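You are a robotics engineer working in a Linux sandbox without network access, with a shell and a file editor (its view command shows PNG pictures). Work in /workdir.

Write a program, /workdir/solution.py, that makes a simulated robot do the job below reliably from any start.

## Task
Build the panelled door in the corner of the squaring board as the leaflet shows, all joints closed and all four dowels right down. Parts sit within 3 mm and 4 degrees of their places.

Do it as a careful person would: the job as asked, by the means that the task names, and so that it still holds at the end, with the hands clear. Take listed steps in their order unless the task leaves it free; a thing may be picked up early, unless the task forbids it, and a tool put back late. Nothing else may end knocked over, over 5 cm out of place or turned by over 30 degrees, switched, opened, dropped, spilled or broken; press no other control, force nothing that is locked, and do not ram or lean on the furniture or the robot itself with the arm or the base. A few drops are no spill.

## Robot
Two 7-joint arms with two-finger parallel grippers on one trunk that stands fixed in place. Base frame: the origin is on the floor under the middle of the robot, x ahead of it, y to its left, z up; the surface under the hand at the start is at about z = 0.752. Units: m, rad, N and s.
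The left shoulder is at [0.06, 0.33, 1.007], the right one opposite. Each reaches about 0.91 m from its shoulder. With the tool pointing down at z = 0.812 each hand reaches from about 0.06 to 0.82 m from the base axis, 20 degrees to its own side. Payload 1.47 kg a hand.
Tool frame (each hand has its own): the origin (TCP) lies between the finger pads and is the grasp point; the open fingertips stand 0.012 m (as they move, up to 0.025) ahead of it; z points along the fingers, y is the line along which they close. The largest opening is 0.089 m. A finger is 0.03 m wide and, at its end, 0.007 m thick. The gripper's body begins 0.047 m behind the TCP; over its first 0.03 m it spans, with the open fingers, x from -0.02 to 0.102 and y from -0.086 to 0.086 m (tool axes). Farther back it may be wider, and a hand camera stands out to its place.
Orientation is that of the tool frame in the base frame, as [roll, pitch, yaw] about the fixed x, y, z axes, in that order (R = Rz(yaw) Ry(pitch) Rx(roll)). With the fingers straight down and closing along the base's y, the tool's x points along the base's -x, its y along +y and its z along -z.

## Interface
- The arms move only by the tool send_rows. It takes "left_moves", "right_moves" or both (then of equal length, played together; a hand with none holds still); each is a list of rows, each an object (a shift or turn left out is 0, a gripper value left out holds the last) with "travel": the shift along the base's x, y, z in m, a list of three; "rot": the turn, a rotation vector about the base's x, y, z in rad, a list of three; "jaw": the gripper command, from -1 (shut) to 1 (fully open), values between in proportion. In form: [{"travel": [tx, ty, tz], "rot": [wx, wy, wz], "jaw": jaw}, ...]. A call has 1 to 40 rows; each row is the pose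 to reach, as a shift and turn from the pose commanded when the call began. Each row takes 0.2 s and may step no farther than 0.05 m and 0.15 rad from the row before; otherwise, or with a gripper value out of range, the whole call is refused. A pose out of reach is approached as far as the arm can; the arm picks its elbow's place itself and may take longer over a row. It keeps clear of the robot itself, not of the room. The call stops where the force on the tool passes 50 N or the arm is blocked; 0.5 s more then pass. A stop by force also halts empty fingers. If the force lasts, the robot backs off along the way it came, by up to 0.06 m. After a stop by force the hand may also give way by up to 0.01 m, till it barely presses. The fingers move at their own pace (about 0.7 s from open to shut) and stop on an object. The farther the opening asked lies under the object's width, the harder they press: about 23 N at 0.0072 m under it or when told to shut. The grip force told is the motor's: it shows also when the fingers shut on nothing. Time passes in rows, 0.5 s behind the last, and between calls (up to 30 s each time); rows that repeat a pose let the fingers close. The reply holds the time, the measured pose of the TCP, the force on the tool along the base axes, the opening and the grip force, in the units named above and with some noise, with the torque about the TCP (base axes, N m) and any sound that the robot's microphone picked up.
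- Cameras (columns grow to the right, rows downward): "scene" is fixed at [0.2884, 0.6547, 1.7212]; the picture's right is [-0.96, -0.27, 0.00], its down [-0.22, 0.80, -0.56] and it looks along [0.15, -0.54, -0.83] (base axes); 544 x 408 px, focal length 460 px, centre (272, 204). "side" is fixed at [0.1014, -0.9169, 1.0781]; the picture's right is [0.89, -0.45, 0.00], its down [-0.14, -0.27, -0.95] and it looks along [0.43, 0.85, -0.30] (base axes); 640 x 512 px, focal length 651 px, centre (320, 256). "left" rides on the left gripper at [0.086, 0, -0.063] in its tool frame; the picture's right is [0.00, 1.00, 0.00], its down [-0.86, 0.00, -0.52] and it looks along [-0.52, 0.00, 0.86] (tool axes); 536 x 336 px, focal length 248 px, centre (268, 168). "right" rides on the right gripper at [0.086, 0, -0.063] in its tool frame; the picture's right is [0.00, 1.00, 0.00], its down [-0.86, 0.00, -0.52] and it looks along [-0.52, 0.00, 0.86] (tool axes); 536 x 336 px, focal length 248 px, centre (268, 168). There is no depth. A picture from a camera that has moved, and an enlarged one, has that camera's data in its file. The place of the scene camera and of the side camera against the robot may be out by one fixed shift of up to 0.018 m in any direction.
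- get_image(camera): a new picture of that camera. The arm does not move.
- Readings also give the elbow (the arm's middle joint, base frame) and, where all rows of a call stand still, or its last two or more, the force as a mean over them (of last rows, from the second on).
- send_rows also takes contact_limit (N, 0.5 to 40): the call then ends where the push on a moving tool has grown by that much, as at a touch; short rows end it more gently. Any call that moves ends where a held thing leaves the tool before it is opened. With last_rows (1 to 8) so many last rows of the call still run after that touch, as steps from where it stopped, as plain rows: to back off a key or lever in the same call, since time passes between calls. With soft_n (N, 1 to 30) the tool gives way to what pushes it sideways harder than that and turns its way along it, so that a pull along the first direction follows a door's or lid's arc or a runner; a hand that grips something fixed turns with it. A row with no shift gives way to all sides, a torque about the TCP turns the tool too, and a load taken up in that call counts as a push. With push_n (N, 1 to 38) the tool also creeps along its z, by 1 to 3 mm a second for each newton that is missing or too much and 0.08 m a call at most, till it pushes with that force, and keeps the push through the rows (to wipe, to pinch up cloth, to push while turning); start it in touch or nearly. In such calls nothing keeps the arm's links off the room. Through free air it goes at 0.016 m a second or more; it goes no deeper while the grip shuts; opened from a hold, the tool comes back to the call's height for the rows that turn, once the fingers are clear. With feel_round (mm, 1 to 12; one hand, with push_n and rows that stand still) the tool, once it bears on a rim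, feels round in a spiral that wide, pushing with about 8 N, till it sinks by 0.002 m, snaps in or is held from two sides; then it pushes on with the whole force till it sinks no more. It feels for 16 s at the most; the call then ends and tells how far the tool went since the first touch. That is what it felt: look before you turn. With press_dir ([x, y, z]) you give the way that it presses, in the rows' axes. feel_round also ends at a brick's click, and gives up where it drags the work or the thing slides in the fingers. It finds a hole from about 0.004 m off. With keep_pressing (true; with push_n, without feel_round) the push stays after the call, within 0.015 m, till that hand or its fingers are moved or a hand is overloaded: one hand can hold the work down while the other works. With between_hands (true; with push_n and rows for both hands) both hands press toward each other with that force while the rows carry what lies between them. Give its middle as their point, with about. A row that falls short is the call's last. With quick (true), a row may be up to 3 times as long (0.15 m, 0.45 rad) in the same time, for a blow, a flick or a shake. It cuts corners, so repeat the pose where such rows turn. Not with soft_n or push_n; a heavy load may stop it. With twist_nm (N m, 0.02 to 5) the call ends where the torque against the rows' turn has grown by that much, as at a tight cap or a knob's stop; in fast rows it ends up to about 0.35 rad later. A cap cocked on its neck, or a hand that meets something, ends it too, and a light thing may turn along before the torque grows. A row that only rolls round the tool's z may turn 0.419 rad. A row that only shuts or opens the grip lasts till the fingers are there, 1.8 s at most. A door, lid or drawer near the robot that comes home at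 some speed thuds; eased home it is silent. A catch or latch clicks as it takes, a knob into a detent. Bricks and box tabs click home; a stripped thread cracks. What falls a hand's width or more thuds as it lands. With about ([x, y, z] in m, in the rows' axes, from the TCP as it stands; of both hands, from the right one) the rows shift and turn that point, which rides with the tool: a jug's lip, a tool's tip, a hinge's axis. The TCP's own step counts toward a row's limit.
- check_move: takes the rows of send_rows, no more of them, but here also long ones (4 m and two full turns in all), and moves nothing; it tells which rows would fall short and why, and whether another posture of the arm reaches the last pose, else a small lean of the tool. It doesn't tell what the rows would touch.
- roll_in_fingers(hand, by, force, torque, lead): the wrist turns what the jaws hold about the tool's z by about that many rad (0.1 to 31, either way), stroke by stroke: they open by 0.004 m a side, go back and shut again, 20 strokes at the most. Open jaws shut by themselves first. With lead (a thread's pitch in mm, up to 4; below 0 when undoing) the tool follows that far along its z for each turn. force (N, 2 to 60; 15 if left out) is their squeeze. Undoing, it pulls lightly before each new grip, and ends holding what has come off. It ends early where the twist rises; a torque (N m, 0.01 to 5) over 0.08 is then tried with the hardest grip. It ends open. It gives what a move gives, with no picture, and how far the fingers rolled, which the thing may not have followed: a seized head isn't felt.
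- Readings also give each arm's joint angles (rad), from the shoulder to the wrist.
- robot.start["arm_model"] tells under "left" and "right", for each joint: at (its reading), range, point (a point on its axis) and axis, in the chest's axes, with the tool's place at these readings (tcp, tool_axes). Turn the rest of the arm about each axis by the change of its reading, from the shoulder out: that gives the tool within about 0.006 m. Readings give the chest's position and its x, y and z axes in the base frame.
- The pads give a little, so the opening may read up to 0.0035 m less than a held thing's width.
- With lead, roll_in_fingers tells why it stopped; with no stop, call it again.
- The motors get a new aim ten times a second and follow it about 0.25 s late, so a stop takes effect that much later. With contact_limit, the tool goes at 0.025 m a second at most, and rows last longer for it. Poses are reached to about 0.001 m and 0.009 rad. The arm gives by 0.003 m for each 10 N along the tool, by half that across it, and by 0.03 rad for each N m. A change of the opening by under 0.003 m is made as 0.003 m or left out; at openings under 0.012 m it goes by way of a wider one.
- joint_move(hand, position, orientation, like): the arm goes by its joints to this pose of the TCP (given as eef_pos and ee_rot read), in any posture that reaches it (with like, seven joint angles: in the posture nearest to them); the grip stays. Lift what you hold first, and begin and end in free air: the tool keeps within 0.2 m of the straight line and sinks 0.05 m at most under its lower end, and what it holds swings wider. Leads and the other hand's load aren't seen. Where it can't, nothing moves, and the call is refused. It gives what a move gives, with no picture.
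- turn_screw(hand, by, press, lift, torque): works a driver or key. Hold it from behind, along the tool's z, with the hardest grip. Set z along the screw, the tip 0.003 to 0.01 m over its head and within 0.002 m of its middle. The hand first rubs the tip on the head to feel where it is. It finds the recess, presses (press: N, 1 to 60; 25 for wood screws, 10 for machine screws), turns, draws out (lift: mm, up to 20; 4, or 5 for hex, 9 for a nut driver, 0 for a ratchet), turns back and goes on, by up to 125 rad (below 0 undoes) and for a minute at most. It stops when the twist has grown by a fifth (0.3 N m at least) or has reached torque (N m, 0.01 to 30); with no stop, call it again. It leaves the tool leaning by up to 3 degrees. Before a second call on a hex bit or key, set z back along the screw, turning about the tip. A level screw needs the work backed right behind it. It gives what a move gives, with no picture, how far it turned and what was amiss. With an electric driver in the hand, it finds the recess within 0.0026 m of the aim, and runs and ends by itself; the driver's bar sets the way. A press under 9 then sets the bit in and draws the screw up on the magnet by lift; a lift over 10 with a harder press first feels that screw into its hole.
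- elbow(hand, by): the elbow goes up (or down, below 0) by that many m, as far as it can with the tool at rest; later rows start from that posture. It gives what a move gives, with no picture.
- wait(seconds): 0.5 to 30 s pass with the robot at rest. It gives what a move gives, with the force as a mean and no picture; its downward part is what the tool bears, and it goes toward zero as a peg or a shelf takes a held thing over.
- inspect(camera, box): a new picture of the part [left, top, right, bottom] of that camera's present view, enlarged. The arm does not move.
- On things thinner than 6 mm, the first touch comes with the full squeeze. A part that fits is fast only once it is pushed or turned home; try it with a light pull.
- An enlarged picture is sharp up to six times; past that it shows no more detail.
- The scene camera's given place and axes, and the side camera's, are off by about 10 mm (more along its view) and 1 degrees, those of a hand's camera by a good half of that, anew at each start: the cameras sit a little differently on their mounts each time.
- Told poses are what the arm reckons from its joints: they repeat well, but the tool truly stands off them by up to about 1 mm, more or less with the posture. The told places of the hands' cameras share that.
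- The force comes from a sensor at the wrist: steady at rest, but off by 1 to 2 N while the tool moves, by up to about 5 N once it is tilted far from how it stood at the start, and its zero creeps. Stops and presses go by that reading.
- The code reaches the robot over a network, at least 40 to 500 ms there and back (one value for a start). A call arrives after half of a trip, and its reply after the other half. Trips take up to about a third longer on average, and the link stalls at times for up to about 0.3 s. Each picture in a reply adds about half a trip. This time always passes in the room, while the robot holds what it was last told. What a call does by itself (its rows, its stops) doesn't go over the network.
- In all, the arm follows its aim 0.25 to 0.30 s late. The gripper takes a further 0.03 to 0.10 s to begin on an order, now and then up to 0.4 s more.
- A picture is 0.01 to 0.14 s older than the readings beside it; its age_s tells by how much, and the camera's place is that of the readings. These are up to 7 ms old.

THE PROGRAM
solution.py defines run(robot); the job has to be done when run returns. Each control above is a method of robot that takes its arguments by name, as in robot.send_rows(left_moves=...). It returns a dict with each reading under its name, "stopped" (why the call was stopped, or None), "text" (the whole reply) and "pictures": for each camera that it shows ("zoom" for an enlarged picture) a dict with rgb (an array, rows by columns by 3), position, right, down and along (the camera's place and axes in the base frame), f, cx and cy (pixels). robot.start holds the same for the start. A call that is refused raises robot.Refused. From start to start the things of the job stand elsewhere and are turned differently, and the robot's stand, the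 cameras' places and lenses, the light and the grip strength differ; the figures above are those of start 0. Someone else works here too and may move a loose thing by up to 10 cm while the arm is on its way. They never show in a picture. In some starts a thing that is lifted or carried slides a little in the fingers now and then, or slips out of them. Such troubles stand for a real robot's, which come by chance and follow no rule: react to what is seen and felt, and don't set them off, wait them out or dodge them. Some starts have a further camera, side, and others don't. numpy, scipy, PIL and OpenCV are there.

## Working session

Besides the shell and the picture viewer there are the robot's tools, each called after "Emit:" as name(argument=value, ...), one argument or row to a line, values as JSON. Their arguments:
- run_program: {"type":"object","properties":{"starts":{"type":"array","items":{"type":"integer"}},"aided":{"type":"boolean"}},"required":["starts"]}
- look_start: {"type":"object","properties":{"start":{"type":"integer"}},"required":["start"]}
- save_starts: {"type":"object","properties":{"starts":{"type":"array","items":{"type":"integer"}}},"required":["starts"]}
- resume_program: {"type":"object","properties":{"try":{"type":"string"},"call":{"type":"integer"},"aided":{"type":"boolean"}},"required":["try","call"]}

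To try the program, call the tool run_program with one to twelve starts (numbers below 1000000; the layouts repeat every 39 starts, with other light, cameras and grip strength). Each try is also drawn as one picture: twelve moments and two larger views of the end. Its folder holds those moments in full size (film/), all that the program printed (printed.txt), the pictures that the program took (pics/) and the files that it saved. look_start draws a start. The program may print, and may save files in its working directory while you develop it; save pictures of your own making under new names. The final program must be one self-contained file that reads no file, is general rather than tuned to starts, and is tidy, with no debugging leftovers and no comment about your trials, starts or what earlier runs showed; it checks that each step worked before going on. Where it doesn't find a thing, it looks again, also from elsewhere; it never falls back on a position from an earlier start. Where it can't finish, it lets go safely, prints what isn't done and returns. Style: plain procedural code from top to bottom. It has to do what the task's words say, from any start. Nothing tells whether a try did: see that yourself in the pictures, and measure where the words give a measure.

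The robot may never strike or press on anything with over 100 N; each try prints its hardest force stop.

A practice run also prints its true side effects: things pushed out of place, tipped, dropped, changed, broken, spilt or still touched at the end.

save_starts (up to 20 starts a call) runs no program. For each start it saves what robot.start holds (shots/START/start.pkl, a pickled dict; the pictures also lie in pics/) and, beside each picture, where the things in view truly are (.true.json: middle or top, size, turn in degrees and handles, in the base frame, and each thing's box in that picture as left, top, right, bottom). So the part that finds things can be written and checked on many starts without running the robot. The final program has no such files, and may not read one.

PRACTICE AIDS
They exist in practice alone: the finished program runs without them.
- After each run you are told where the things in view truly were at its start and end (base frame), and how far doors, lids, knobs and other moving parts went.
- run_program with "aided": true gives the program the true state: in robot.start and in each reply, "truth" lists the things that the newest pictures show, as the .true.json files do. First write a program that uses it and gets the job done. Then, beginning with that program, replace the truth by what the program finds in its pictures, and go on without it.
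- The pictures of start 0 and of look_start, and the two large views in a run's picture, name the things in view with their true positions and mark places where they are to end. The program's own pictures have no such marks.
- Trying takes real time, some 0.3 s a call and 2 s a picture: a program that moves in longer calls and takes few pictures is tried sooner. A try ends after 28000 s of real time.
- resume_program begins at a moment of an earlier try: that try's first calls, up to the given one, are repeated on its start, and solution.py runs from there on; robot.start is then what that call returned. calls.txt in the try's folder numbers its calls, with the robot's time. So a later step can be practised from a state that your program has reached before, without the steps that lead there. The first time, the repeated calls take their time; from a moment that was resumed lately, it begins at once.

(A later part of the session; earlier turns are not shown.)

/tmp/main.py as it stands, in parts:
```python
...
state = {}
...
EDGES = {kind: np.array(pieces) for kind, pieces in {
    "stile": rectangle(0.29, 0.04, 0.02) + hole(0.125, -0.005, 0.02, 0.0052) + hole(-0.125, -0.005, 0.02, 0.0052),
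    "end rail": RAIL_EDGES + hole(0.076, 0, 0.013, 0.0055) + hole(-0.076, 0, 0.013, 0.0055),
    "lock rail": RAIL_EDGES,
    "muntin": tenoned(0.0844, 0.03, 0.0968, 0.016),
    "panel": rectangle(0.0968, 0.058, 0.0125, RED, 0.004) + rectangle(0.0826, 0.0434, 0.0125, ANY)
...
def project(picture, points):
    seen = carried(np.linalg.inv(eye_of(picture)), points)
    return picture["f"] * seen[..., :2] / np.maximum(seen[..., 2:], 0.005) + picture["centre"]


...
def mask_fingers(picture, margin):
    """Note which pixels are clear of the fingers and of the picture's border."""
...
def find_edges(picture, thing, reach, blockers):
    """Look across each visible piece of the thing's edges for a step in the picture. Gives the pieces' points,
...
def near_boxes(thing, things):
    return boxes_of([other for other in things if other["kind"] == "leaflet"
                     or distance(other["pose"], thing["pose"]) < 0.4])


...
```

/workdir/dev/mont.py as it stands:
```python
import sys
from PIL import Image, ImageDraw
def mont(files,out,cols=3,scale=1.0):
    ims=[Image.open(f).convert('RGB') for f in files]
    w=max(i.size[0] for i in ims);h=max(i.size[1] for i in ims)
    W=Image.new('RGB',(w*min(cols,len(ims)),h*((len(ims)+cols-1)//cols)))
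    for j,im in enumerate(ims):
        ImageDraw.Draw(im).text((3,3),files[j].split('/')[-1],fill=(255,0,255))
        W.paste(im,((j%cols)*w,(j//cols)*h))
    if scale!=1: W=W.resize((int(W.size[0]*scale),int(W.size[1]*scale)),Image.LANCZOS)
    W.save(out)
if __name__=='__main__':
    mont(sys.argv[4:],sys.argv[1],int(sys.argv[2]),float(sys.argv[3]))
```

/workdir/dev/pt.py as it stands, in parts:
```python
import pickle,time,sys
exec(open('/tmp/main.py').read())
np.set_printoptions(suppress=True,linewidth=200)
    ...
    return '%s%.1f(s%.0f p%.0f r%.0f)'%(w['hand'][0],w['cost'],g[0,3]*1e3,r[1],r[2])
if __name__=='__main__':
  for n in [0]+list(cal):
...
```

View /workdir/runs/013_start2/film.png

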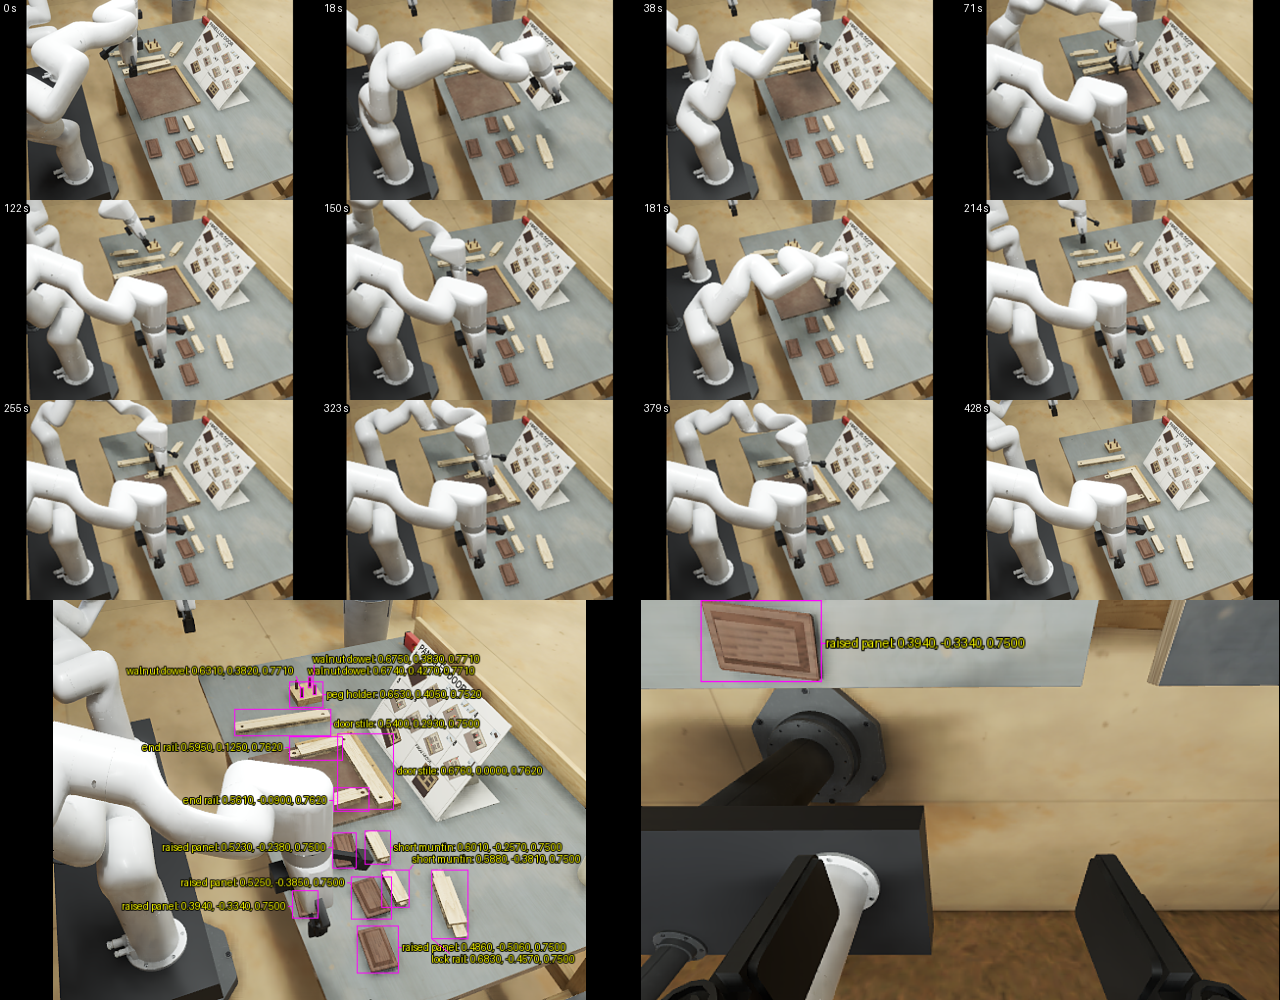

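```bash
cd /workdir && grep '# *[0-9]* l \|^ *#[0-9]* l ' runs/013_start2/log.txt | sed 's/ F .*j3,5,7/ /; s/ t .*//' | awk '$3>3' | head -24; for s in 0 1 2; do grep -o 'j3,5,7 [-0-9.]*' runs/013_start$s/log.txt | awk '{print $2}' | sort -n | sed -n '1p;$p' | tr '\n' ' '; echo; done; ls runs/013_start1/film; python dev/mont.py /tmp/a.png 2 1 runs/013_start1/pics/177_left.png runs/013_start1/pics/180_left.png runs/013_start1/pics/183_left.png runs/013_start1/pics/186_left.png
```

```text
#1 l 26 L (330.1 519.3 1007.1 0.0)  -0.68 -0.42 -0.21
#24 l 5 L (459.9 500.0 1036.1 -0.2)  -0.76 -0.37 -0.15
#27 l 9 L (700.0 380.2 1035.5 0.2)  -0.92 0.47 -0.37
#30 l 10 L (429.2 220.1 1035.8 0.1)  -0.42 -0.61 0.78
#33 l 9 L B(54.9 125.3 284.5 179.9)  -0.54 -0.04 0.55
#36 l 14 L B(137.4 207.2 197.6 90.0)  -0.11 0.07 -0.94
#39 l 13 L B(94.0 138.3 165.5 -179.9)  -0.41 0.26 0.40
#42 l 13 L B(138.3 68.8 196.4 -89.8)  -0.79 0.32 1.83
 #45 l 13 L (548.5 219.6 868.1 -0.1)  -0.58 0.19 0.08
  #51 l 4 L (538.8 220.0 945.0 0.0)  -0.59 -0.45 0.59
 #54 l 4 L (487.4 208.0 874.8 -0.2)  -0.70 0.21 0.07
 #61 l 15 L B(220.1 156.0 55.9 89.9)  -0.33 0.21 -1.03
 #68 l 13 L B(263.8 154.4 61.4 179.9)  -0.56 0.31 0.52
 #70 l 40 L8 B(106.7 154.4 21.3 -180.0)  -0.49 0.46 0.31
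 #71 l 14 L8 B(55.5 155.0 21.6 -180.0)  -0.46 0.45 0.31
 #73 l 22 L (329.4 519.7 1007.4 -0.1)  -0.72 -0.46 -0.18
#86 l 15 L (463.2 360.9 857.6 -104.7)  -1.47 -0.50 -1.53
#89 l 26 L (459.4 451.6 856.0 74.5)  -1.21 0.02 0.99
 #92 l 12 L (459.7 405.4 867.2 -9.1)  -1.31 -0.29 -0.12
 #99 l 26 L B(150.0 45.2 47.4 0.1)  -1.90 -1.05 -2.06
 #106 l 26 L B(149.1 44.3 138.5 -180.0)  -2.22 -0.43 0.73
#112 l 5 L8 B(139.7 27.7 37.7 -179.6)  -2.29 -0.68 0.86
#115 l 10 L8 B(102.1 21.0 38.0 -179.9)  -2.31 -0.70 0.80
#121 l 17 L (743.1 356.0 857.2 120.0)  -2.46 -0.58 2.29
-0.91 0.78 
-2.33 0.69 
-2.46 0.43 
00_0s.png
01_24s.png
02_55s.png
03_87s.png
04_143s.png
05_188s.png
06_237s.png
07_296s.png
08_376s.png
09_500s.png
10_617s.png
11_745s.pngTraceback (most recent call last):
  File "/workdir/dev/mont.py", line 13, in <module>
    mont(sys.argv[4:],sys.argv[1],int(sys.argv[2]),float(sys.argv[3]))
    ~~~~^^^^^^^^^^^^^^^^^^^^^^^^^^^^^^^^^^^^^^^^^^^^^^^^^^^^^^^^^^^^^^
  File "/workdir/dev/mont.py", line 4, in mont
    ims=[Image.open(f).convert('RGB') for f in files]
         ~~~~~~~~~~^^^
    fp = builtins.open(filename, "rb")
FileNotFoundError: [Errno 2] No such file or directory: 'runs/013_start1/pics/177_left.png'
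```

View /tmp/a.png

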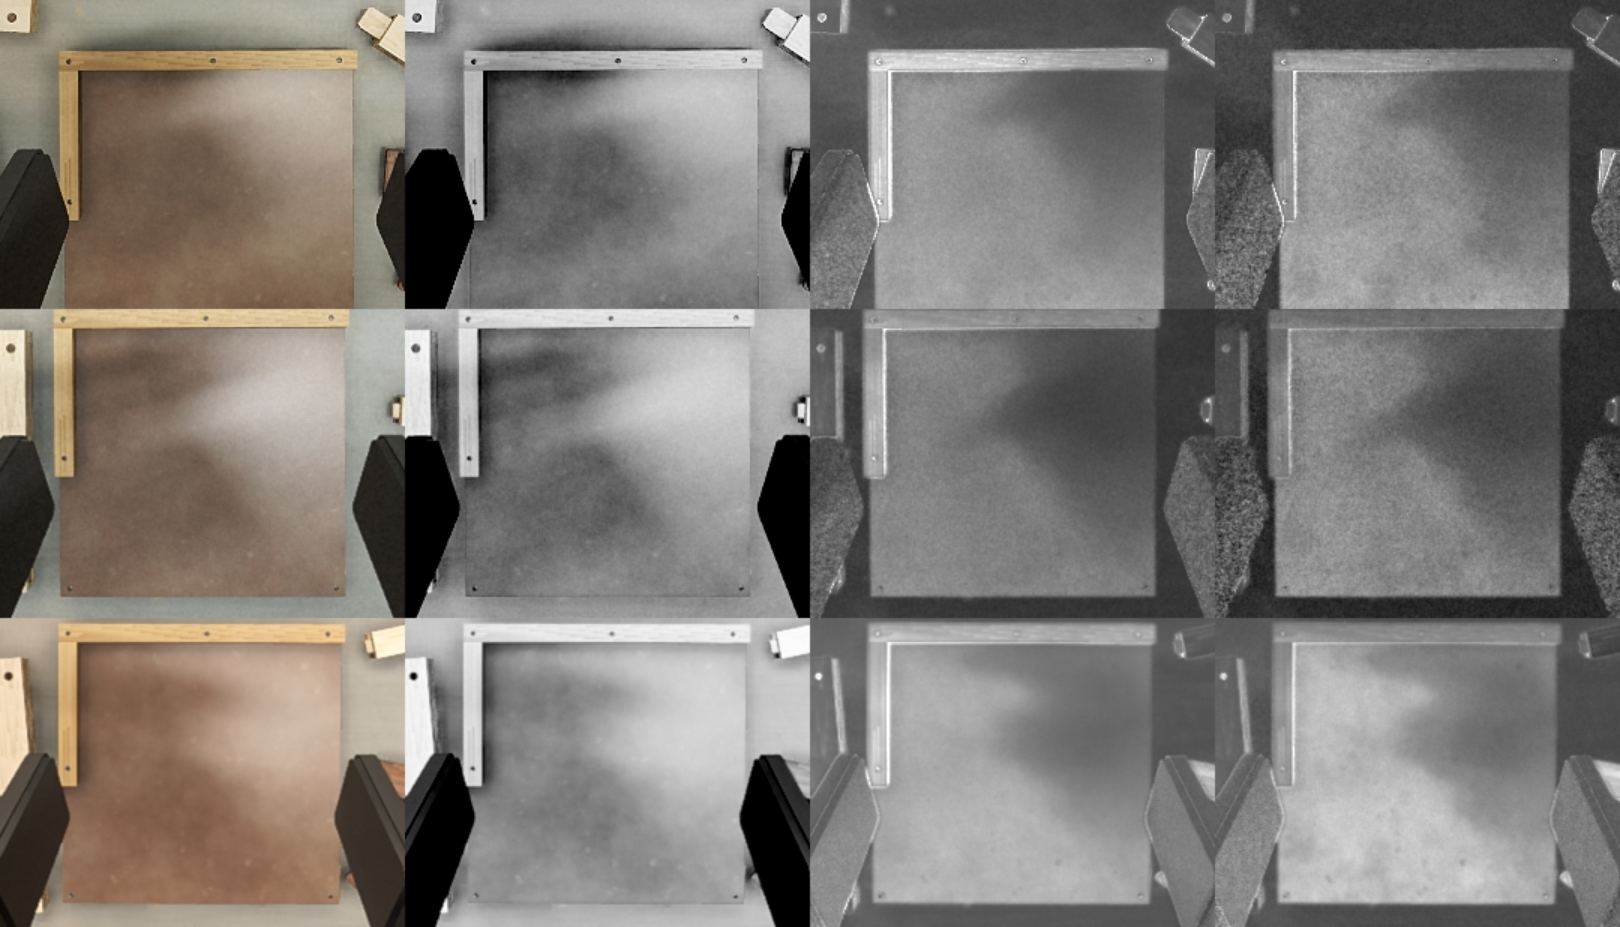

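```bash
cd /workdir && ls runs/013_start1/pics | grep png | tr '\n' ' '; grep -c picture runs/013_start1/log.txt; df -h /workdir | tail -1; du -sh runs; grep -n 'stopped in' runs/013_start1/log.txt | head -1
```

```text
000_left.png 000_right.png 000_scene.png 000_side.png 006_right.png 010_right.png 013_right.png 017_right.png 021_right.png 025_right.png 029_right.png 034_left.png 038_left.png 042_left.png 046_left.png 050_left.png 054_left.png 058_left.png 062_left.png 075_left.png 085_right.png 089_right.png 101_right.png 109_right.png 113_right.png 125_right.png 133_right.png 136_right.png 149_right.png 167_right.png 172_left.png 175_left.png 179_left.png 191_left.png 194_left.png 207_left.png 211_left.png 214_left.png 217_left.png 221_left.png 225_right.png 237_right.png 240_right.png 251_right.png 254_right.png 266_right.png 269_right.png 279_right.png 283_right.png 294_right.png 297_right.png 308_right.png 316_right.png 319_right.png 330_right.png 333_right.png 344_right.png 351_right.png 355_right.png 366_right.png 369_right.png 386_right.png 389_right.png 392_right.png 396_right.png 399_right.png 62
/dev/vda        252G  1.8G   80G   3% /
363M	runs
63: #53 l 1 L3 B(220.2 156.1 27.0 -89.9) F [0.0, -0.5, 0.6] w 0.0402 19.2 j3,5,7 -0.69 0.62 1.91 t 143.1 stopped in row 1 (left hand): the force on the tool changed by as much as was asked; the commanded pose now li
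```

```bash
cd /workdir && cat > dev/sh.py <<'E'
import pickle,glob,sys,time,re
exec(open('/tmp/main.py').read())
from PIL import Image
np.set_printoptions(suppress=True,linewidth=200)
def load(run):
    S,state['mount'],state['offset']=pickle.load(open(f'/workdir/runs/{run}/shots.pkl','rb'))
    F=[f for f in sorted(glob.glob(f'/workdir/runs/{run}/pics/*.png'),key=lambda f:int(f.split('/')[-1].split('_')[0])) if not f.split('/')[-1].startswith('000') and ('left' in f or 'right' in f)]
    F=F[-len(S):] if len(F)>len(S)+1 else F
    for s,f in zip(S,F): s['file']=f
    return {s['n']:s for s in S}
def pic(s):
    s['rgb']=np.asarray(Image.open(s['file']).convert('RGB'),'f4');mask_fingers(s,.002);state['things']=s['things'];return s
def draw(p,things,sc=2):
    im=cv2.resize(p['rgb'].astype('u1'),None,fx=sc,fy=sc,interpolation=cv2.INTER_CUBIC)
    for t in things:
        if t['kind'] not in EDGES: continue
        P,sl,off,g=find_edges(p,t,.0015,near_boxes(t,[o for o in things if o is not t]))
        for u,o in zip(project(p,P),off):
            cv2.circle(im,tuple(((u+.5)*sc*16-8).astype(int)),14,(0,255,0) if abs(o)<1 else (255,0,255),-1,cv2.LINE_AA,4)
    return im
def sheet(ims,cols,out='/tmp/a.png'):
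    ims=list(ims)+[np.zeros_like(ims[0])]*(-len(ims)%cols)
    Image.fromarray(np.vstack([np.hstack(ims[i:i+cols]) for i in range(0,len(ims),cols)]).astype('u1')).save(out)
if __name__=='__main__' and sys.argv[0].endswith('sh.py'):
    S=load(sys.argv[1]);N=list(map(int,sys.argv[3:]));sc=float(sys.argv[2])
    ims=[]
    for n in N:
        im=cv2.resize(pic(S[n])['rgb'].astype('u1'),None,fx=sc,fy=sc,interpolation=cv2.INTER_CUBIC);cv2.putText(im,str(n),(4,16),0,.55,(255,0,255),1);ims.append(im)
    sheet(ims,min(len(N),int(3/sc)))
E
python dev/sh.py 013_start1 1.5 177 180 183 186; grep -n 'idle\|time\|pass' runs/013_start1/calls.txt | head -3; sed -n 1,12p runs/013_start1/calls.txt
```

```text
1 6.5 s send_rows
2 12.7 s send_rows
3 14.2 s wait
4 14.5 s get_image
5 17.4 s send_rows
6 18.8 s wait
7 19.1 s get_image
8 22.4 s send_rows
9 23.7 s wait
10 24.2 s get_image
11 27.2 s send_rows
12 28.5 s wait
```

View /tmp/a.png

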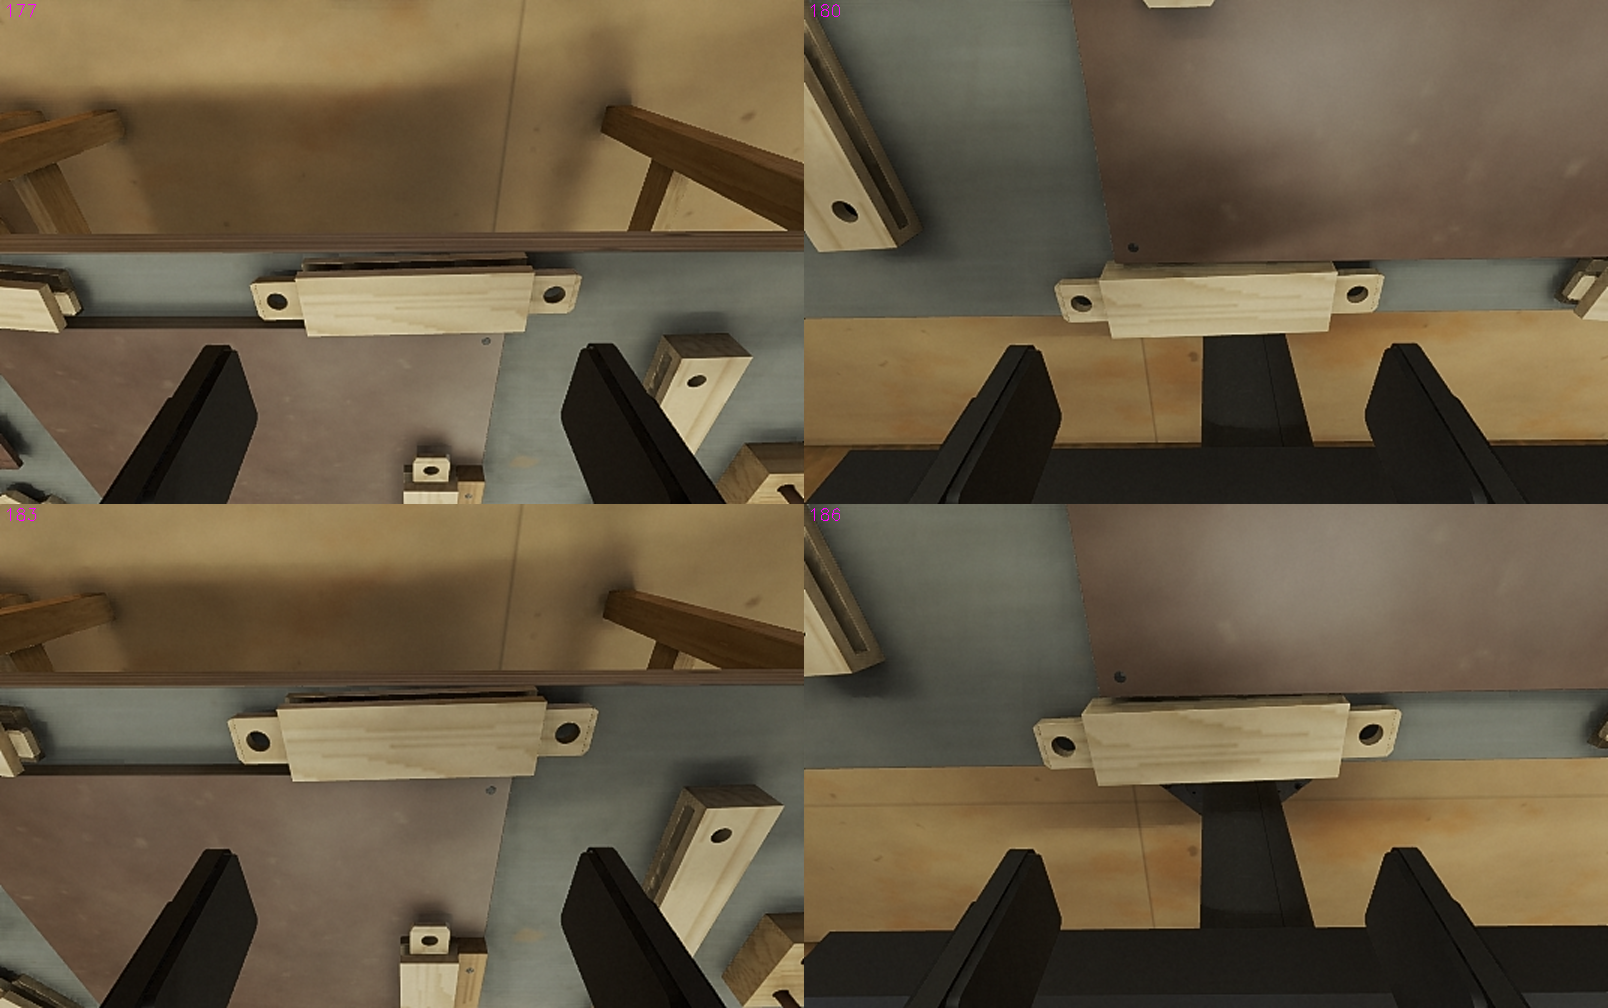

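```bash
cd /workdir && ls && cat build.sh && cat src/p1_geometry.py src/p2_vision.py
```

```text
build.sh
dev
pics
runs
shots
solution.py
src
start0
#!/bin/bash
# build.sh final | build.sh [first last resume]
cd /workdir
cat src/p[1-9]_*.py > /tmp/main.py
if [ "$1" = final ]; then cp /tmp/main.py solution.py; else
{ cat /tmp/main.py; echo; echo "FIRST, LAST, RESUME = ${1:-0}, ${2:-99}, '${3}'"; cat dev/tail.py; } > solution.py; fi
python -c "import ast;ast.parse(open('/workdir/solution.py').read())" && wc -l /tmp/main.py
"""Build the panelled door in the corner of the squaring board.

Poses are 4 x 4 matrices in the base frame (m, rad). A hand's frame lies at its TCP, with z up along the
hand and x toward its camera. A part's frame lies in the middle of its underside, with x along it and the
groove of a stile or end rail toward -y. The board's frame lies in the corner between its fences, with
x ("u") toward the robot and y ("v") to the right.
"""
import functools
import itertools

import cv2
import numpy as np
from scipy.ndimage import gaussian_filter1d
from scipy.spatial.transform import Rotation

PI = np.pi
SIDES = {"left": 1, "right": -1}
BOARD_TOP = 0.752
TABLE_TOP = BOARD_TOP - 0.012
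FULL_OPENING = 0.0887
COUNTS = {"stile": 2, "end rail": 2, "lock rail": 1, "holder": 1, "muntin": 2, "panel": 4}

state = {}


class Unfinished(Exception):
    """The job cannot go on."""


# ---------------------------------------------------------------- geometry

def turn(vector):
    return cv2.Rodrigues(np.asarray(vector, float))[0]


def turn_vector(matrix):
    return Rotation.from_matrix(matrix[:3, :3]).as_rotvec()


def frame(x=0.0, y=0.0, z=0.0, yaw=0.0, pitch=0.0, roll=0.0):
    """A pose; a positive pitch raises its x axis."""
    pose = np.eye(4)
    pose[:3, :3] = turn((0, 0, yaw)) @ turn((0, -pitch, 0)) @ turn((roll, 0, 0))
    pose[:3, 3] = x, y, z
    return pose


def raised(pose, height):
    return frame(z=height) @ pose


def nudged(pose, change):
    """The pose after a shift and a turn (six numbers) in its own axes."""
    step = frame(*change[:3])
    step[:3, :3] = turn(change[3:])
    return pose @ step


def carried(pose, points):
    return np.asarray(points) @ pose[:3, :3].T + pose[:3, 3]


def relative(base, pose):
    return np.linalg.inv(base) @ pose


def heading(pose):
    return np.arctan2(pose[1, 0], pose[0, 0])


def wrapped(angle, period=2 * PI):
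    return (angle + period / 2) % period - period / 2


def distance(one, other):
    return np.linalg.norm(one[:3, 3] - other[:3, 3])


def box(x0, x1, y0, y1, z0, z1, within=np.eye(4)):
    """A box as the pose of its middle and its half sizes."""
    return within @ frame((x0 + x1) / 2, (y0 + y1) / 2, (z0 + z1) / 2), np.abs([x1 - x0, y1 - y0, z1 - z0]) / 2


def slab(length, width, z0, z1):
    return box(-length / 2, length / 2, -width / 2, width / 2, z0, z1)


def placed(pose, boxes):
    return [(pose @ middle, half) for middle, half in boxes]


def corners(middle, half):
    return carried(middle, np.array(list(itertools.product((-1, 1), repeat=3))) * half)


def clearance(these, those):
    """The smallest gap between two sets of boxes, negative where they overlap."""
    if not these or not those:
        return 1.0
    (one, half_one), (other, half_other) = (map(np.array, zip(*boxes)) for boxes in (these, those))
    apart = np.linalg.norm(one[:, None, :3, 3] - other[:, :3, 3], axis=2)
    apart -= np.linalg.norm(half_one, axis=1)[:, None] + np.linalg.norm(half_other, axis=1)
    i, j = np.nonzero(apart <= max(apart.min(), 0.03))
    a, b = one[i, :3, :3].transpose(0, 2, 1), other[j, :3, :3].transpose(0, 2, 1)
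    axes = np.concatenate([a, b, np.cross(a[:, :, None], b[:, None]).reshape(-1, 9, 3)], axis=1)
    gaps = np.abs(np.einsum("nak,nk->na", axes, one[i, :3, 3] - other[j, :3, 3]))
    for own, half in ((a, half_one[i]), (b, half_other[j])):
        gaps -= np.einsum("nab,nb->na", np.abs(axes @ own.transpose(0, 2, 1)), half)
    length = np.linalg.norm(axes, axis=2)
    return np.where(length > 0.05, gaps / np.maximum(length, 0.05), -1).max(axis=1).min()


def fingertip(opening):
    """How far the fingertips stand out beyond the TCP."""
    return np.sqrt(0.055 ** 2 - (opening / 2 - 0.009) ** 2) - 0.0298


def finger_boxes(opening):
    end, inner = -fingertip(opening), opening / 2
    return [part for s in (1, -1) for part in (
        box(-0.015, 0.015, s * inner, s * (inner + 0.0065), end, end + 0.04),
        box(-0.009, 0.009, s * inner, s * (inner + 0.0125), end + 0.008, end + 0.04),
        box(-0.02, 0.02, s * inner, s * (inner + 0.025), end + 0.04, end + 0.055))]


def palm_boxes(opening):
    return [box(-0.02, 0.02, -opening / 2 - 0.042, opening / 2 + 0.042, 0.055 - fingertip(opening), 0.08),
            box(-0.06, 0.05, -0.055, 0.055, 0.047, 0.3), box(0.05, 0.115, -0.025, 0.025, 0.047, 0.11)]


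# ---------------------------------------------------------------- shapes of the things

BRIGHT, RED, ANY = range(3)
SIDE, END, HOLE = range(3)


def line(start, end, contrast=BRIGHT, outward=None, group=None):
    """Short pieces of an edge: middle, half run, outward normal, contrast and group. Outside is to the right."""
    start, end = np.array(start), np.array(end)
    run, length = end - start, np.linalg.norm(end - start)
    count = int(np.clip(length / 0.005, 1, 24))
    outward = np.cross(run / length, (0, 0, 1)) if outward is None else outward
    group = (END if abs(outward[0]) > 0.7 else SIDE) if group is None else group
    return [[*(start + run * (i + 0.5) / count), *(run / length * min(length / 2, 0.002)), *outward, contrast, group]
            for i in range(count)]


def rectangle(length, width, z, contrast=BRIGHT, inset=0.002):
    x, y = length / 2, width / 2
    return [piece for s in (1, -1) for piece in
            line((s * (x - inset), s * y, z), (s * (inset - x), s * y, z), contrast)
            + line((s * x, s * (inset - y), z), (s * x, s * (y - inset), z), contrast)]


def hole(x, y, z, radius):
    pieces = []
    for angle in np.arange(8) * PI / 4:
        ray, along = np.array([np.cos(angle), np.sin(angle), 0]), np.array([np.sin(angle), -np.cos(angle), 0])
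        rim = np.array([x, y, z]) + radius * ray
        pieces += line(rim - 0.001 * along, rim + 0.001 * along, group=HOLE)
    return pieces


def tenoned(body, width, length, tongue):
    """The edges of a rail or muntin."""
    pieces = []
    for s in (1, -1):
        x, y, tip, side = s * body / 2, s * width / 2, s * length / 2, s * tongue / 2
        pieces += line((x - s * 0.002, y, 0.02), (s * 0.002 - x, y, 0.02))
        pieces += line((x, s * 0.002 - y, 0.02), (x, -side - s * 0.001, 0.02))
        pieces += line((x, side + s * 0.001, 0.02), (x, y - s * 0.002, 0.02))
        pieces += line((tip, s * 0.003 - side, 0.013), (tip, side - s * 0.003, 0.013))
        if length - body > 0.03:
            pieces += line((x + s * 0.004, -side, 0.013), (tip - s * 0.004, -side, 0.013))
            pieces += line((tip - s * 0.004, side, 0.013), (x + s * 0.004, side, 0.013))
    return pieces


def board_edges():
    fence = [(-0.02, -0.02), (0.161, -0.02), (0.161, 0), (0, 0), (0, 0.3), (-0.02, 0.3), (-0.02, -0.02)]
    plate = [(0.175, -0.02), (0.301, -0.02), (0.301, 0.3), (0.015, 0.3)]
    pieces = []
    for points, z, contrast in ((fence, 0.012, BRIGHT), (plate, 0.0, RED)):
        for start, end in zip(points, points[1:]):
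            start, end = np.array([*start, z]), np.array([*end, z])
            inset = 0.003 * (end - start) / np.linalg.norm(end - start)
            pieces += line(start + inset, end - inset, contrast)
    return pieces


LEAN = 0.47
RAIL_EDGES = tenoned(0.1218, 0.04, 0.1778, 0.026)
RAIL_BOXES = [slab(0.122, 0.04, 0, 0.02), slab(0.178, 0.026, 0.007, 0.013)]
EDGES = {kind: np.array(pieces) for kind, pieces in {
    "stile": rectangle(0.29, 0.04, 0.02) + hole(0.125, -0.005, 0.02, 0.0052) + hole(-0.125, -0.005, 0.02, 0.0052),
    "end rail": RAIL_EDGES + hole(0.076, 0, 0.013, 0.0055) + hole(-0.076, 0, 0.013, 0.0055),
    "lock rail": RAIL_EDGES,
    "muntin": tenoned(0.0844, 0.03, 0.0968, 0.016),
    "panel": rectangle(0.0968, 0.058, 0.0125, RED, 0.004) + rectangle(0.0826, 0.0434, 0.0125, ANY)
    + rectangle(0.0702, 0.0312, 0.02, ANY),
    "holder": rectangle(0.084, 0.084, 0.024),
    "board": board_edges(),
    "leaflet": line((0, 0.208, 0.002), (0, -0.208, 0.002)) + [
        piece for s in (1, -1) for piece in
        line((0.005, s * 0.21, 0.01), (0.08 * np.sin(LEAN), s * 0.21, 0.08 * np.cos(LEAN)), outward=(0, s, 0))],
}.items()}
BOXES = {
    "stile": [slab(0.29, 0.04, 0, 0.02)],
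    "end rail": RAIL_BOXES,
    "lock rail": RAIL_BOXES,
    "muntin": [slab(0.0844, 0.03, 0, 0.02), slab(0.0968, 0.016, 0.007, 0.013)],
    "panel": [slab(0.0968, 0.058, 0.0075, 0.0125), slab(0.0702, 0.0312, 0, 0.02)],
    "holder": [slab(0.084, 0.084, 0, 0.024)],
    "dowel": [slab(0.01, 0.01, 0, 0.05)],
    "board": [box(-0.02, 0.301, -0.02, 0.3, -0.012, 0), box(-0.02, 0, -0.02, 0.3, 0, 0.012),
              box(0, 0.161, -0.02, 0, 0, 0.012)],
    "leaflet": [box(0, 0.08, -0.21, 0.21, 0, 0.3, frame(pitch=-LEAN)), box(0.1, 0.193, -0.21, 0.21, 0, 0.15)],
}


def boxes_of(things):
    return [item for thing in things for item in placed(thing["pose"], BOXES[thing["kind"]])]


def others(*left_out):
    return [thing for thing in state["things"] if all(thing is not one for one in left_out)]


def all_of(*kinds):
    return [thing for thing in state["things"] if thing["kind"] in kinds]



def obstacles(things, floor):
    """The boxes of these things that stand higher than the floor."""
    return [item for item in boxes_of(things) if corners(*item)[:, 2].max() > floor + 0.002]


def on_board(u, v, yaw=0.0):
    return all_of("board")[0]["pose"] @ frame(u, v, 0, yaw)


def board_place(pose):
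    return relative(on_board(0, 0), pose)[:2, 3]


def grounded(pose):
    """The pose laid level on the board or the table."""
    u, v = board_place(pose)
    return frame(*pose[:2, 3], BOARD_TOP if -0.02 < u < 0.301 and -0.02 < v < 0.3 else TABLE_TOP, heading(pose))

# ---------------------------------------------------------------- seeing

FLAT, FREE = [0, 1, 5], [0, 1, 2, 3, 4, 5]


def eye_of(picture):
    return state["offset"][picture["hand"]] @ picture["told"] @ state["mount"][picture["hand"]]


def project(picture, points):
    seen = carried(np.linalg.inv(eye_of(picture)), points)
    return picture["f"] * seen[..., :2] / np.maximum(seen[..., 2:], 0.005) + picture["centre"]


def sample(image, pixels):
    flat = pixels.reshape(-1, pixels.shape[-2], 2).astype(np.float32)
    return cv2.remap(image, flat, None, cv2.INTER_LINEAR).reshape(pixels.shape[:-1] + image.shape[2:])


def mask_fingers(picture, margin):
    """Note which pixels are clear of the fingers and of the picture's border."""
    clear = np.zeros(picture["rgb"].shape[:2], np.uint8)
    clear[3:-3, 3:-3] = 1
    for middle, half in placed(picture["hand pose"], finger_boxes(picture["opening"])):
        hull = cv2.convexHull(project(picture, corners(middle, half + margin)).astype(np.int32))
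        cv2.fillConvexPoly(clear, hull, 0)
    picture["clear"] = clear


def in_view(picture, points, boxes):
    """Which points the picture shows, with these boxes in the way."""
    visible = sample(picture["clear"], project(picture, points)[None])[0] > 0
    for middle, half in boxes:
        inverse = np.linalg.inv(middle)
        start = carried(inverse, points)
        run = carried(inverse, eye_of(picture)[:3, 3]) - start + 1e-9
        near, far = (-half - start) / run, (half - start) / run
        visible &= np.minimum(near, far).max(axis=1).clip(0) > np.maximum(near, far).min(axis=1).clip(None, 1)
    return visible


def find_edges(picture, thing, reach, blockers):
    """Look across each visible piece of the thing's edges for a step in the picture. Gives the pieces' points,
    the pixels that they move per metre, the step's offset in pixels (nan for none) and their groups."""
    pose, pieces, eye = thing["pose"], EDGES[thing["kind"]], eye_of(picture)[:3, 3]
    points, run, outward = carried(pose, pieces[:, :3]), pieces[:, 3:6] @ pose[:3, :3].T, pieces[:, 6:9] @ pose[:3, :3].T
    keep = in_view(picture, points + 0.0025 * outward - 0.0003 * pose[:3, 2], blockers)
    keep &= in_view(picture, points - 0.001 * outward + 0.001 * pose[:3, 2], blockers + boxes_of([thing]))
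    if not keep.any():
        return points[keep], points[keep], np.zeros(0), np.zeros(0)
    points, run, outward, pieces = points[keep], run[keep], outward[keep], pieces[keep]
    middle = project(picture, points)
    along = project(picture, points + run) - middle
    across = along[:, ::-1] * (1, -1) / np.linalg.norm(along, axis=1, keepdims=True)
    slope = np.stack([((project(picture, points + 1e-5 * axis) - middle) * across).sum(1) / 1e-5 for axis in np.eye(3)], 1)
    sign = np.sign((slope * outward).sum(1, keepdims=True))
    across, slope = across * sign, slope * sign
    span = np.clip(reach * (slope * outward).sum(1), 1.5, 20)[:, None]
    steps = np.arange(-np.ceil(span.max()) - 3, np.ceil(span.max()) + 3.1, 0.5)
    pixels = (middle[:, None, None] + np.linspace(-1, 1, 5)[:, None, None] * along[:, None, None]
              + steps[:, None] * across[:, None, None])
    colours = sample(picture["rgb"], pixels).mean(axis=1)
    change = -2 * gaussian_filter1d(colours, 1.6, axis=1, order=1)
    change /= gaussian_filter1d(colours, 6, axis=1) + 10
    flank_shows = ((eye - points) * outward).sum(1) > 0.15 * (eye - points) @ pose[:3, 2]
    contrast = np.where((pieces[:, 9] == RED) & flank_shows, BRIGHT, pieces[:, 9])[:, None]
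    strength = np.select([contrast == BRIGHT, contrast == RED], [change[..., 0], 3 * (change[..., 0] - change[..., 1])],
                         np.abs(change[..., 0]))
    before, at, after, steps = strength[:, :-2], strength[:, 1:-1], strength[:, 2:], steps[1:-1]
    merit = np.where((at >= before) & (at > after) & (at > 0.015) & (np.abs(steps) <= span + 0.5),
                     at * np.exp(-(steps / span) ** 2), 0)
    best = np.arange(len(points)), merit.argmax(axis=1)
    offset = steps[best[1]] + 0.25 * (before - after)[best] / np.minimum((before - 2 * at + after)[best], -1e-9)
    return points, slope, np.where(merit[best] > 0, offset, np.nan), pieces[:, 10]


def levers(pose, points, slope):
    """How the edges move in the picture with a small shift and turn of the pose."""
    local = slope @ pose[:3, :3]
    return np.hstack([local, np.cross(carried(np.linalg.inv(pose), points), local)])


def robust_solution(rows, offsets, slack, scale):
    """Least squares that discounts offsets beyond the scale and holds each unknown within about its slack."""
    found = np.isfinite(offsets)
    rows, offsets, solution = rows[found], offsets[found], np.zeros(rows.shape[1])
    for widening in (3, 2, 1, 1):
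        weighted = rows.T / (1 + ((offsets - rows @ solution) / (widening * scale[found])) ** 2)
        solution = np.linalg.solve(weighted @ rows + np.diag(1 / np.square(slack)), weighted @ offsets)
    return solution


def edge_evidence(pictures, thing, reach, blockers):
    return [np.concatenate(part) for part in zip(*(find_edges(p, thing, reach, blockers) for p in pictures))]


def near_boxes(thing, things):
    return boxes_of([other for other in things if other["kind"] == "leaflet"
                     or distance(other["pose"], thing["pose"]) < 0.4])


def fit(pictures, kind, pose, around, reach=0.004, freedom=FLAT):
    """Lay a thing's edges on the pictures. Gives the thing with its support: the share of its side edges, end
    edges and holes that were found where they belong (nan where hardly any are in view)."""
    thing = {"kind": kind, "pose": pose}
    blockers = near_boxes(thing, around)
    for span in (reach, reach, (reach + 0.0015) / 2, 0.0015, 0.0015):
        points, slope, offsets, groups = edge_evidence(pictures, thing, span, blockers)
        scale = np.maximum(0.5, 0.2 * span * np.linalg.norm(slope, axis=1))
        change = np.zeros(6)
        change[freedom] = robust_solution(levers(thing["pose"], points, slope)[:, freedom], offsets,
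                                          np.array([0.002, 0.002, 0.002, 0.05, 0.05, 0.03])[freedom], scale)
        thing["pose"] = nudged(thing["pose"], change)
    close = np.abs(offsets) < np.maximum(1.0, 0.0008 * np.linalg.norm(slope, axis=1))
    thing["support"] = np.array([close[groups == g].mean() if (groups == g).sum() > 3 else np.nan for g in range(3)])
    thing["seen"] = close.sum() / len(EDGES[kind])
    return thing


def calibrate(hand, pictures, things, reaches):
    """Fit the camera's place on its mount together with the poses of things that the pictures show."""
    for reach in reaches:
        rows, offsets, scales = [], [], []
        for (i, thing), picture in itertools.product(enumerate(things), pictures):
            points, slope, offset, _ = find_edges(picture, thing, reach, near_boxes(thing, others(thing)))
            row = np.zeros((len(points), 6 + 3 * len(things)))
            row[:, :6] = -levers(eye_of(picture), points, slope)
            row[:, 6 + 3 * i:9 + 3 * i] = levers(thing["pose"], points, slope)[:, FLAT]
            rows.append(row)
            offsets.append(offset)
            scales.append(np.maximum(0.5, 0.25 * reach * np.linalg.norm(slope, axis=1)))
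        slack = [0.003] * 3 + [0.005] * 3 + [0.003, 0.003, 0.03] * len(things)
        solution = robust_solution(np.vstack(rows), np.concatenate(offsets), slack, np.concatenate(scales))
        state["mount"][hand] = nudged(state["mount"][hand], solution[:6])
        for thing, (x, y, yaw) in zip(things, solution[6:].reshape(-1, 3)):
            thing["pose"] = thing["pose"] @ frame(x, y, yaw=yaw)


CELL = 0.002


def plan_view(pictures, grid, z, contrast, known):
    """The direction of the pictures' edges on a level plane, merged, each edge counting one at most."""
    total, weight = np.zeros((2,) + grid.shape[:2], np.float32), np.zeros(grid.shape[:2], np.float32)
    for picture in pictures:
        pixels = project(picture, np.dstack([grid, np.full(grid.shape[:2], z)]))
        clear = picture["clear"].copy()
        for middle, half in known:
            above = np.maximum(corners(middle, half), (-np.inf, -np.inf, z))
            cv2.fillConvexPoly(clear, cv2.convexHull(project(picture, above).astype(np.int32)), 0)
        valid = cv2.erode(sample(clear, pixels), np.ones((3, 3)))
        light = np.log(sample(cv2.GaussianBlur(picture["rgb"], (0, 0), 0.8), pixels) + 10)
        plane = 3 * (light[..., 0] - light[..., 1]) if contrast == RED else 2 * light[..., 0] - light[..., 2]
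        slope = np.array(np.gradient(cv2.GaussianBlur(plane, (0, 0), 1.0)))
        total -= valid * slope / (np.hypot(*slope) + 0.03)
        weight += valid
    return total / np.maximum(weight, 1)


def search(pictures, kind, z, region, known, yaws=None, count=8):
    """Scores and poses where a kind of thing at height z best matches the pictures, within (x0, x1, y0, y1)."""
    pieces = EDGES[kind][EDGES[kind][:, 10] != HOLE]
    radius = np.linalg.norm(pieces[:, :2], axis=1).max()
    pad = int(radius / CELL) + 2
    xs, ys = (np.arange(-pad, int((high - low) / CELL) + pad + 1) * CELL + low for low, high in (region[:2], region[2:]))
    grid = np.stack(np.meshgrid(xs, ys, indexing="ij"), axis=2)
    levels = [(0.0 if kind == "leaflet" else piece[2], piece[9] == RED) for piece in pieces]
    views = {level: plan_view(pictures, grid, z + level[0], level[1], known) for level in set(levels)}
    groups = [END] if kind == "leaflet" else [SIDE, END]
    chosen = [np.nonzero(pieces[:, 10] == g)[0] for g in groups]
    chosen = [group[::1 + len(group) // 30] for group in chosen]
    height, width = len(xs) - 2 * pad, len(ys) - 2 * pad
    best, best_yaw = np.zeros((height, width), np.float32), np.zeros((height, width))
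    for yaw in np.arange(*(yaws or (0, PI)), 0.0045 / radius):
        rotation, shares, facing = turn((0, 0, yaw))[:2, :2], [], {}
        for group in chosen:
            shares.append(np.zeros_like(best))
            for k in group:
                key = (levels[k], pieces[k, 9], *np.round(pieces[k, 6:8]))
                if key not in facing:
                    normal = rotation @ pieces[k, 6:8]
                    response = cv2.addWeighted(views[levels[k]][0], normal[0], views[levels[k]][1], normal[1], 0)
                    facing[key] = np.abs(response) if pieces[k, 9] == ANY else response
                i, j = pad + np.round(rotation @ pieces[k, :2] / CELL).astype(int)
                shares[-1] += facing[key][i:i + height, j:j + width]
            shares[-1] /= len(group)
        score = (sum(shares) + np.minimum(shares[0], shares[-1])) / (len(shares) + 1)
        best_yaw[score > best] = yaw
        best = np.maximum(best, score)
    peaks = np.argwhere((best == cv2.dilate(best, np.ones((9, 9)))) & (best > 0.12))
    peaks = sorted(peaks, key=lambda peak: -best[tuple(peak)])[:count]
    return [(best[i, j], frame(xs[i + pad], ys[j + pad], z, best_yaw[i, j])) for i, j in peaks]
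```

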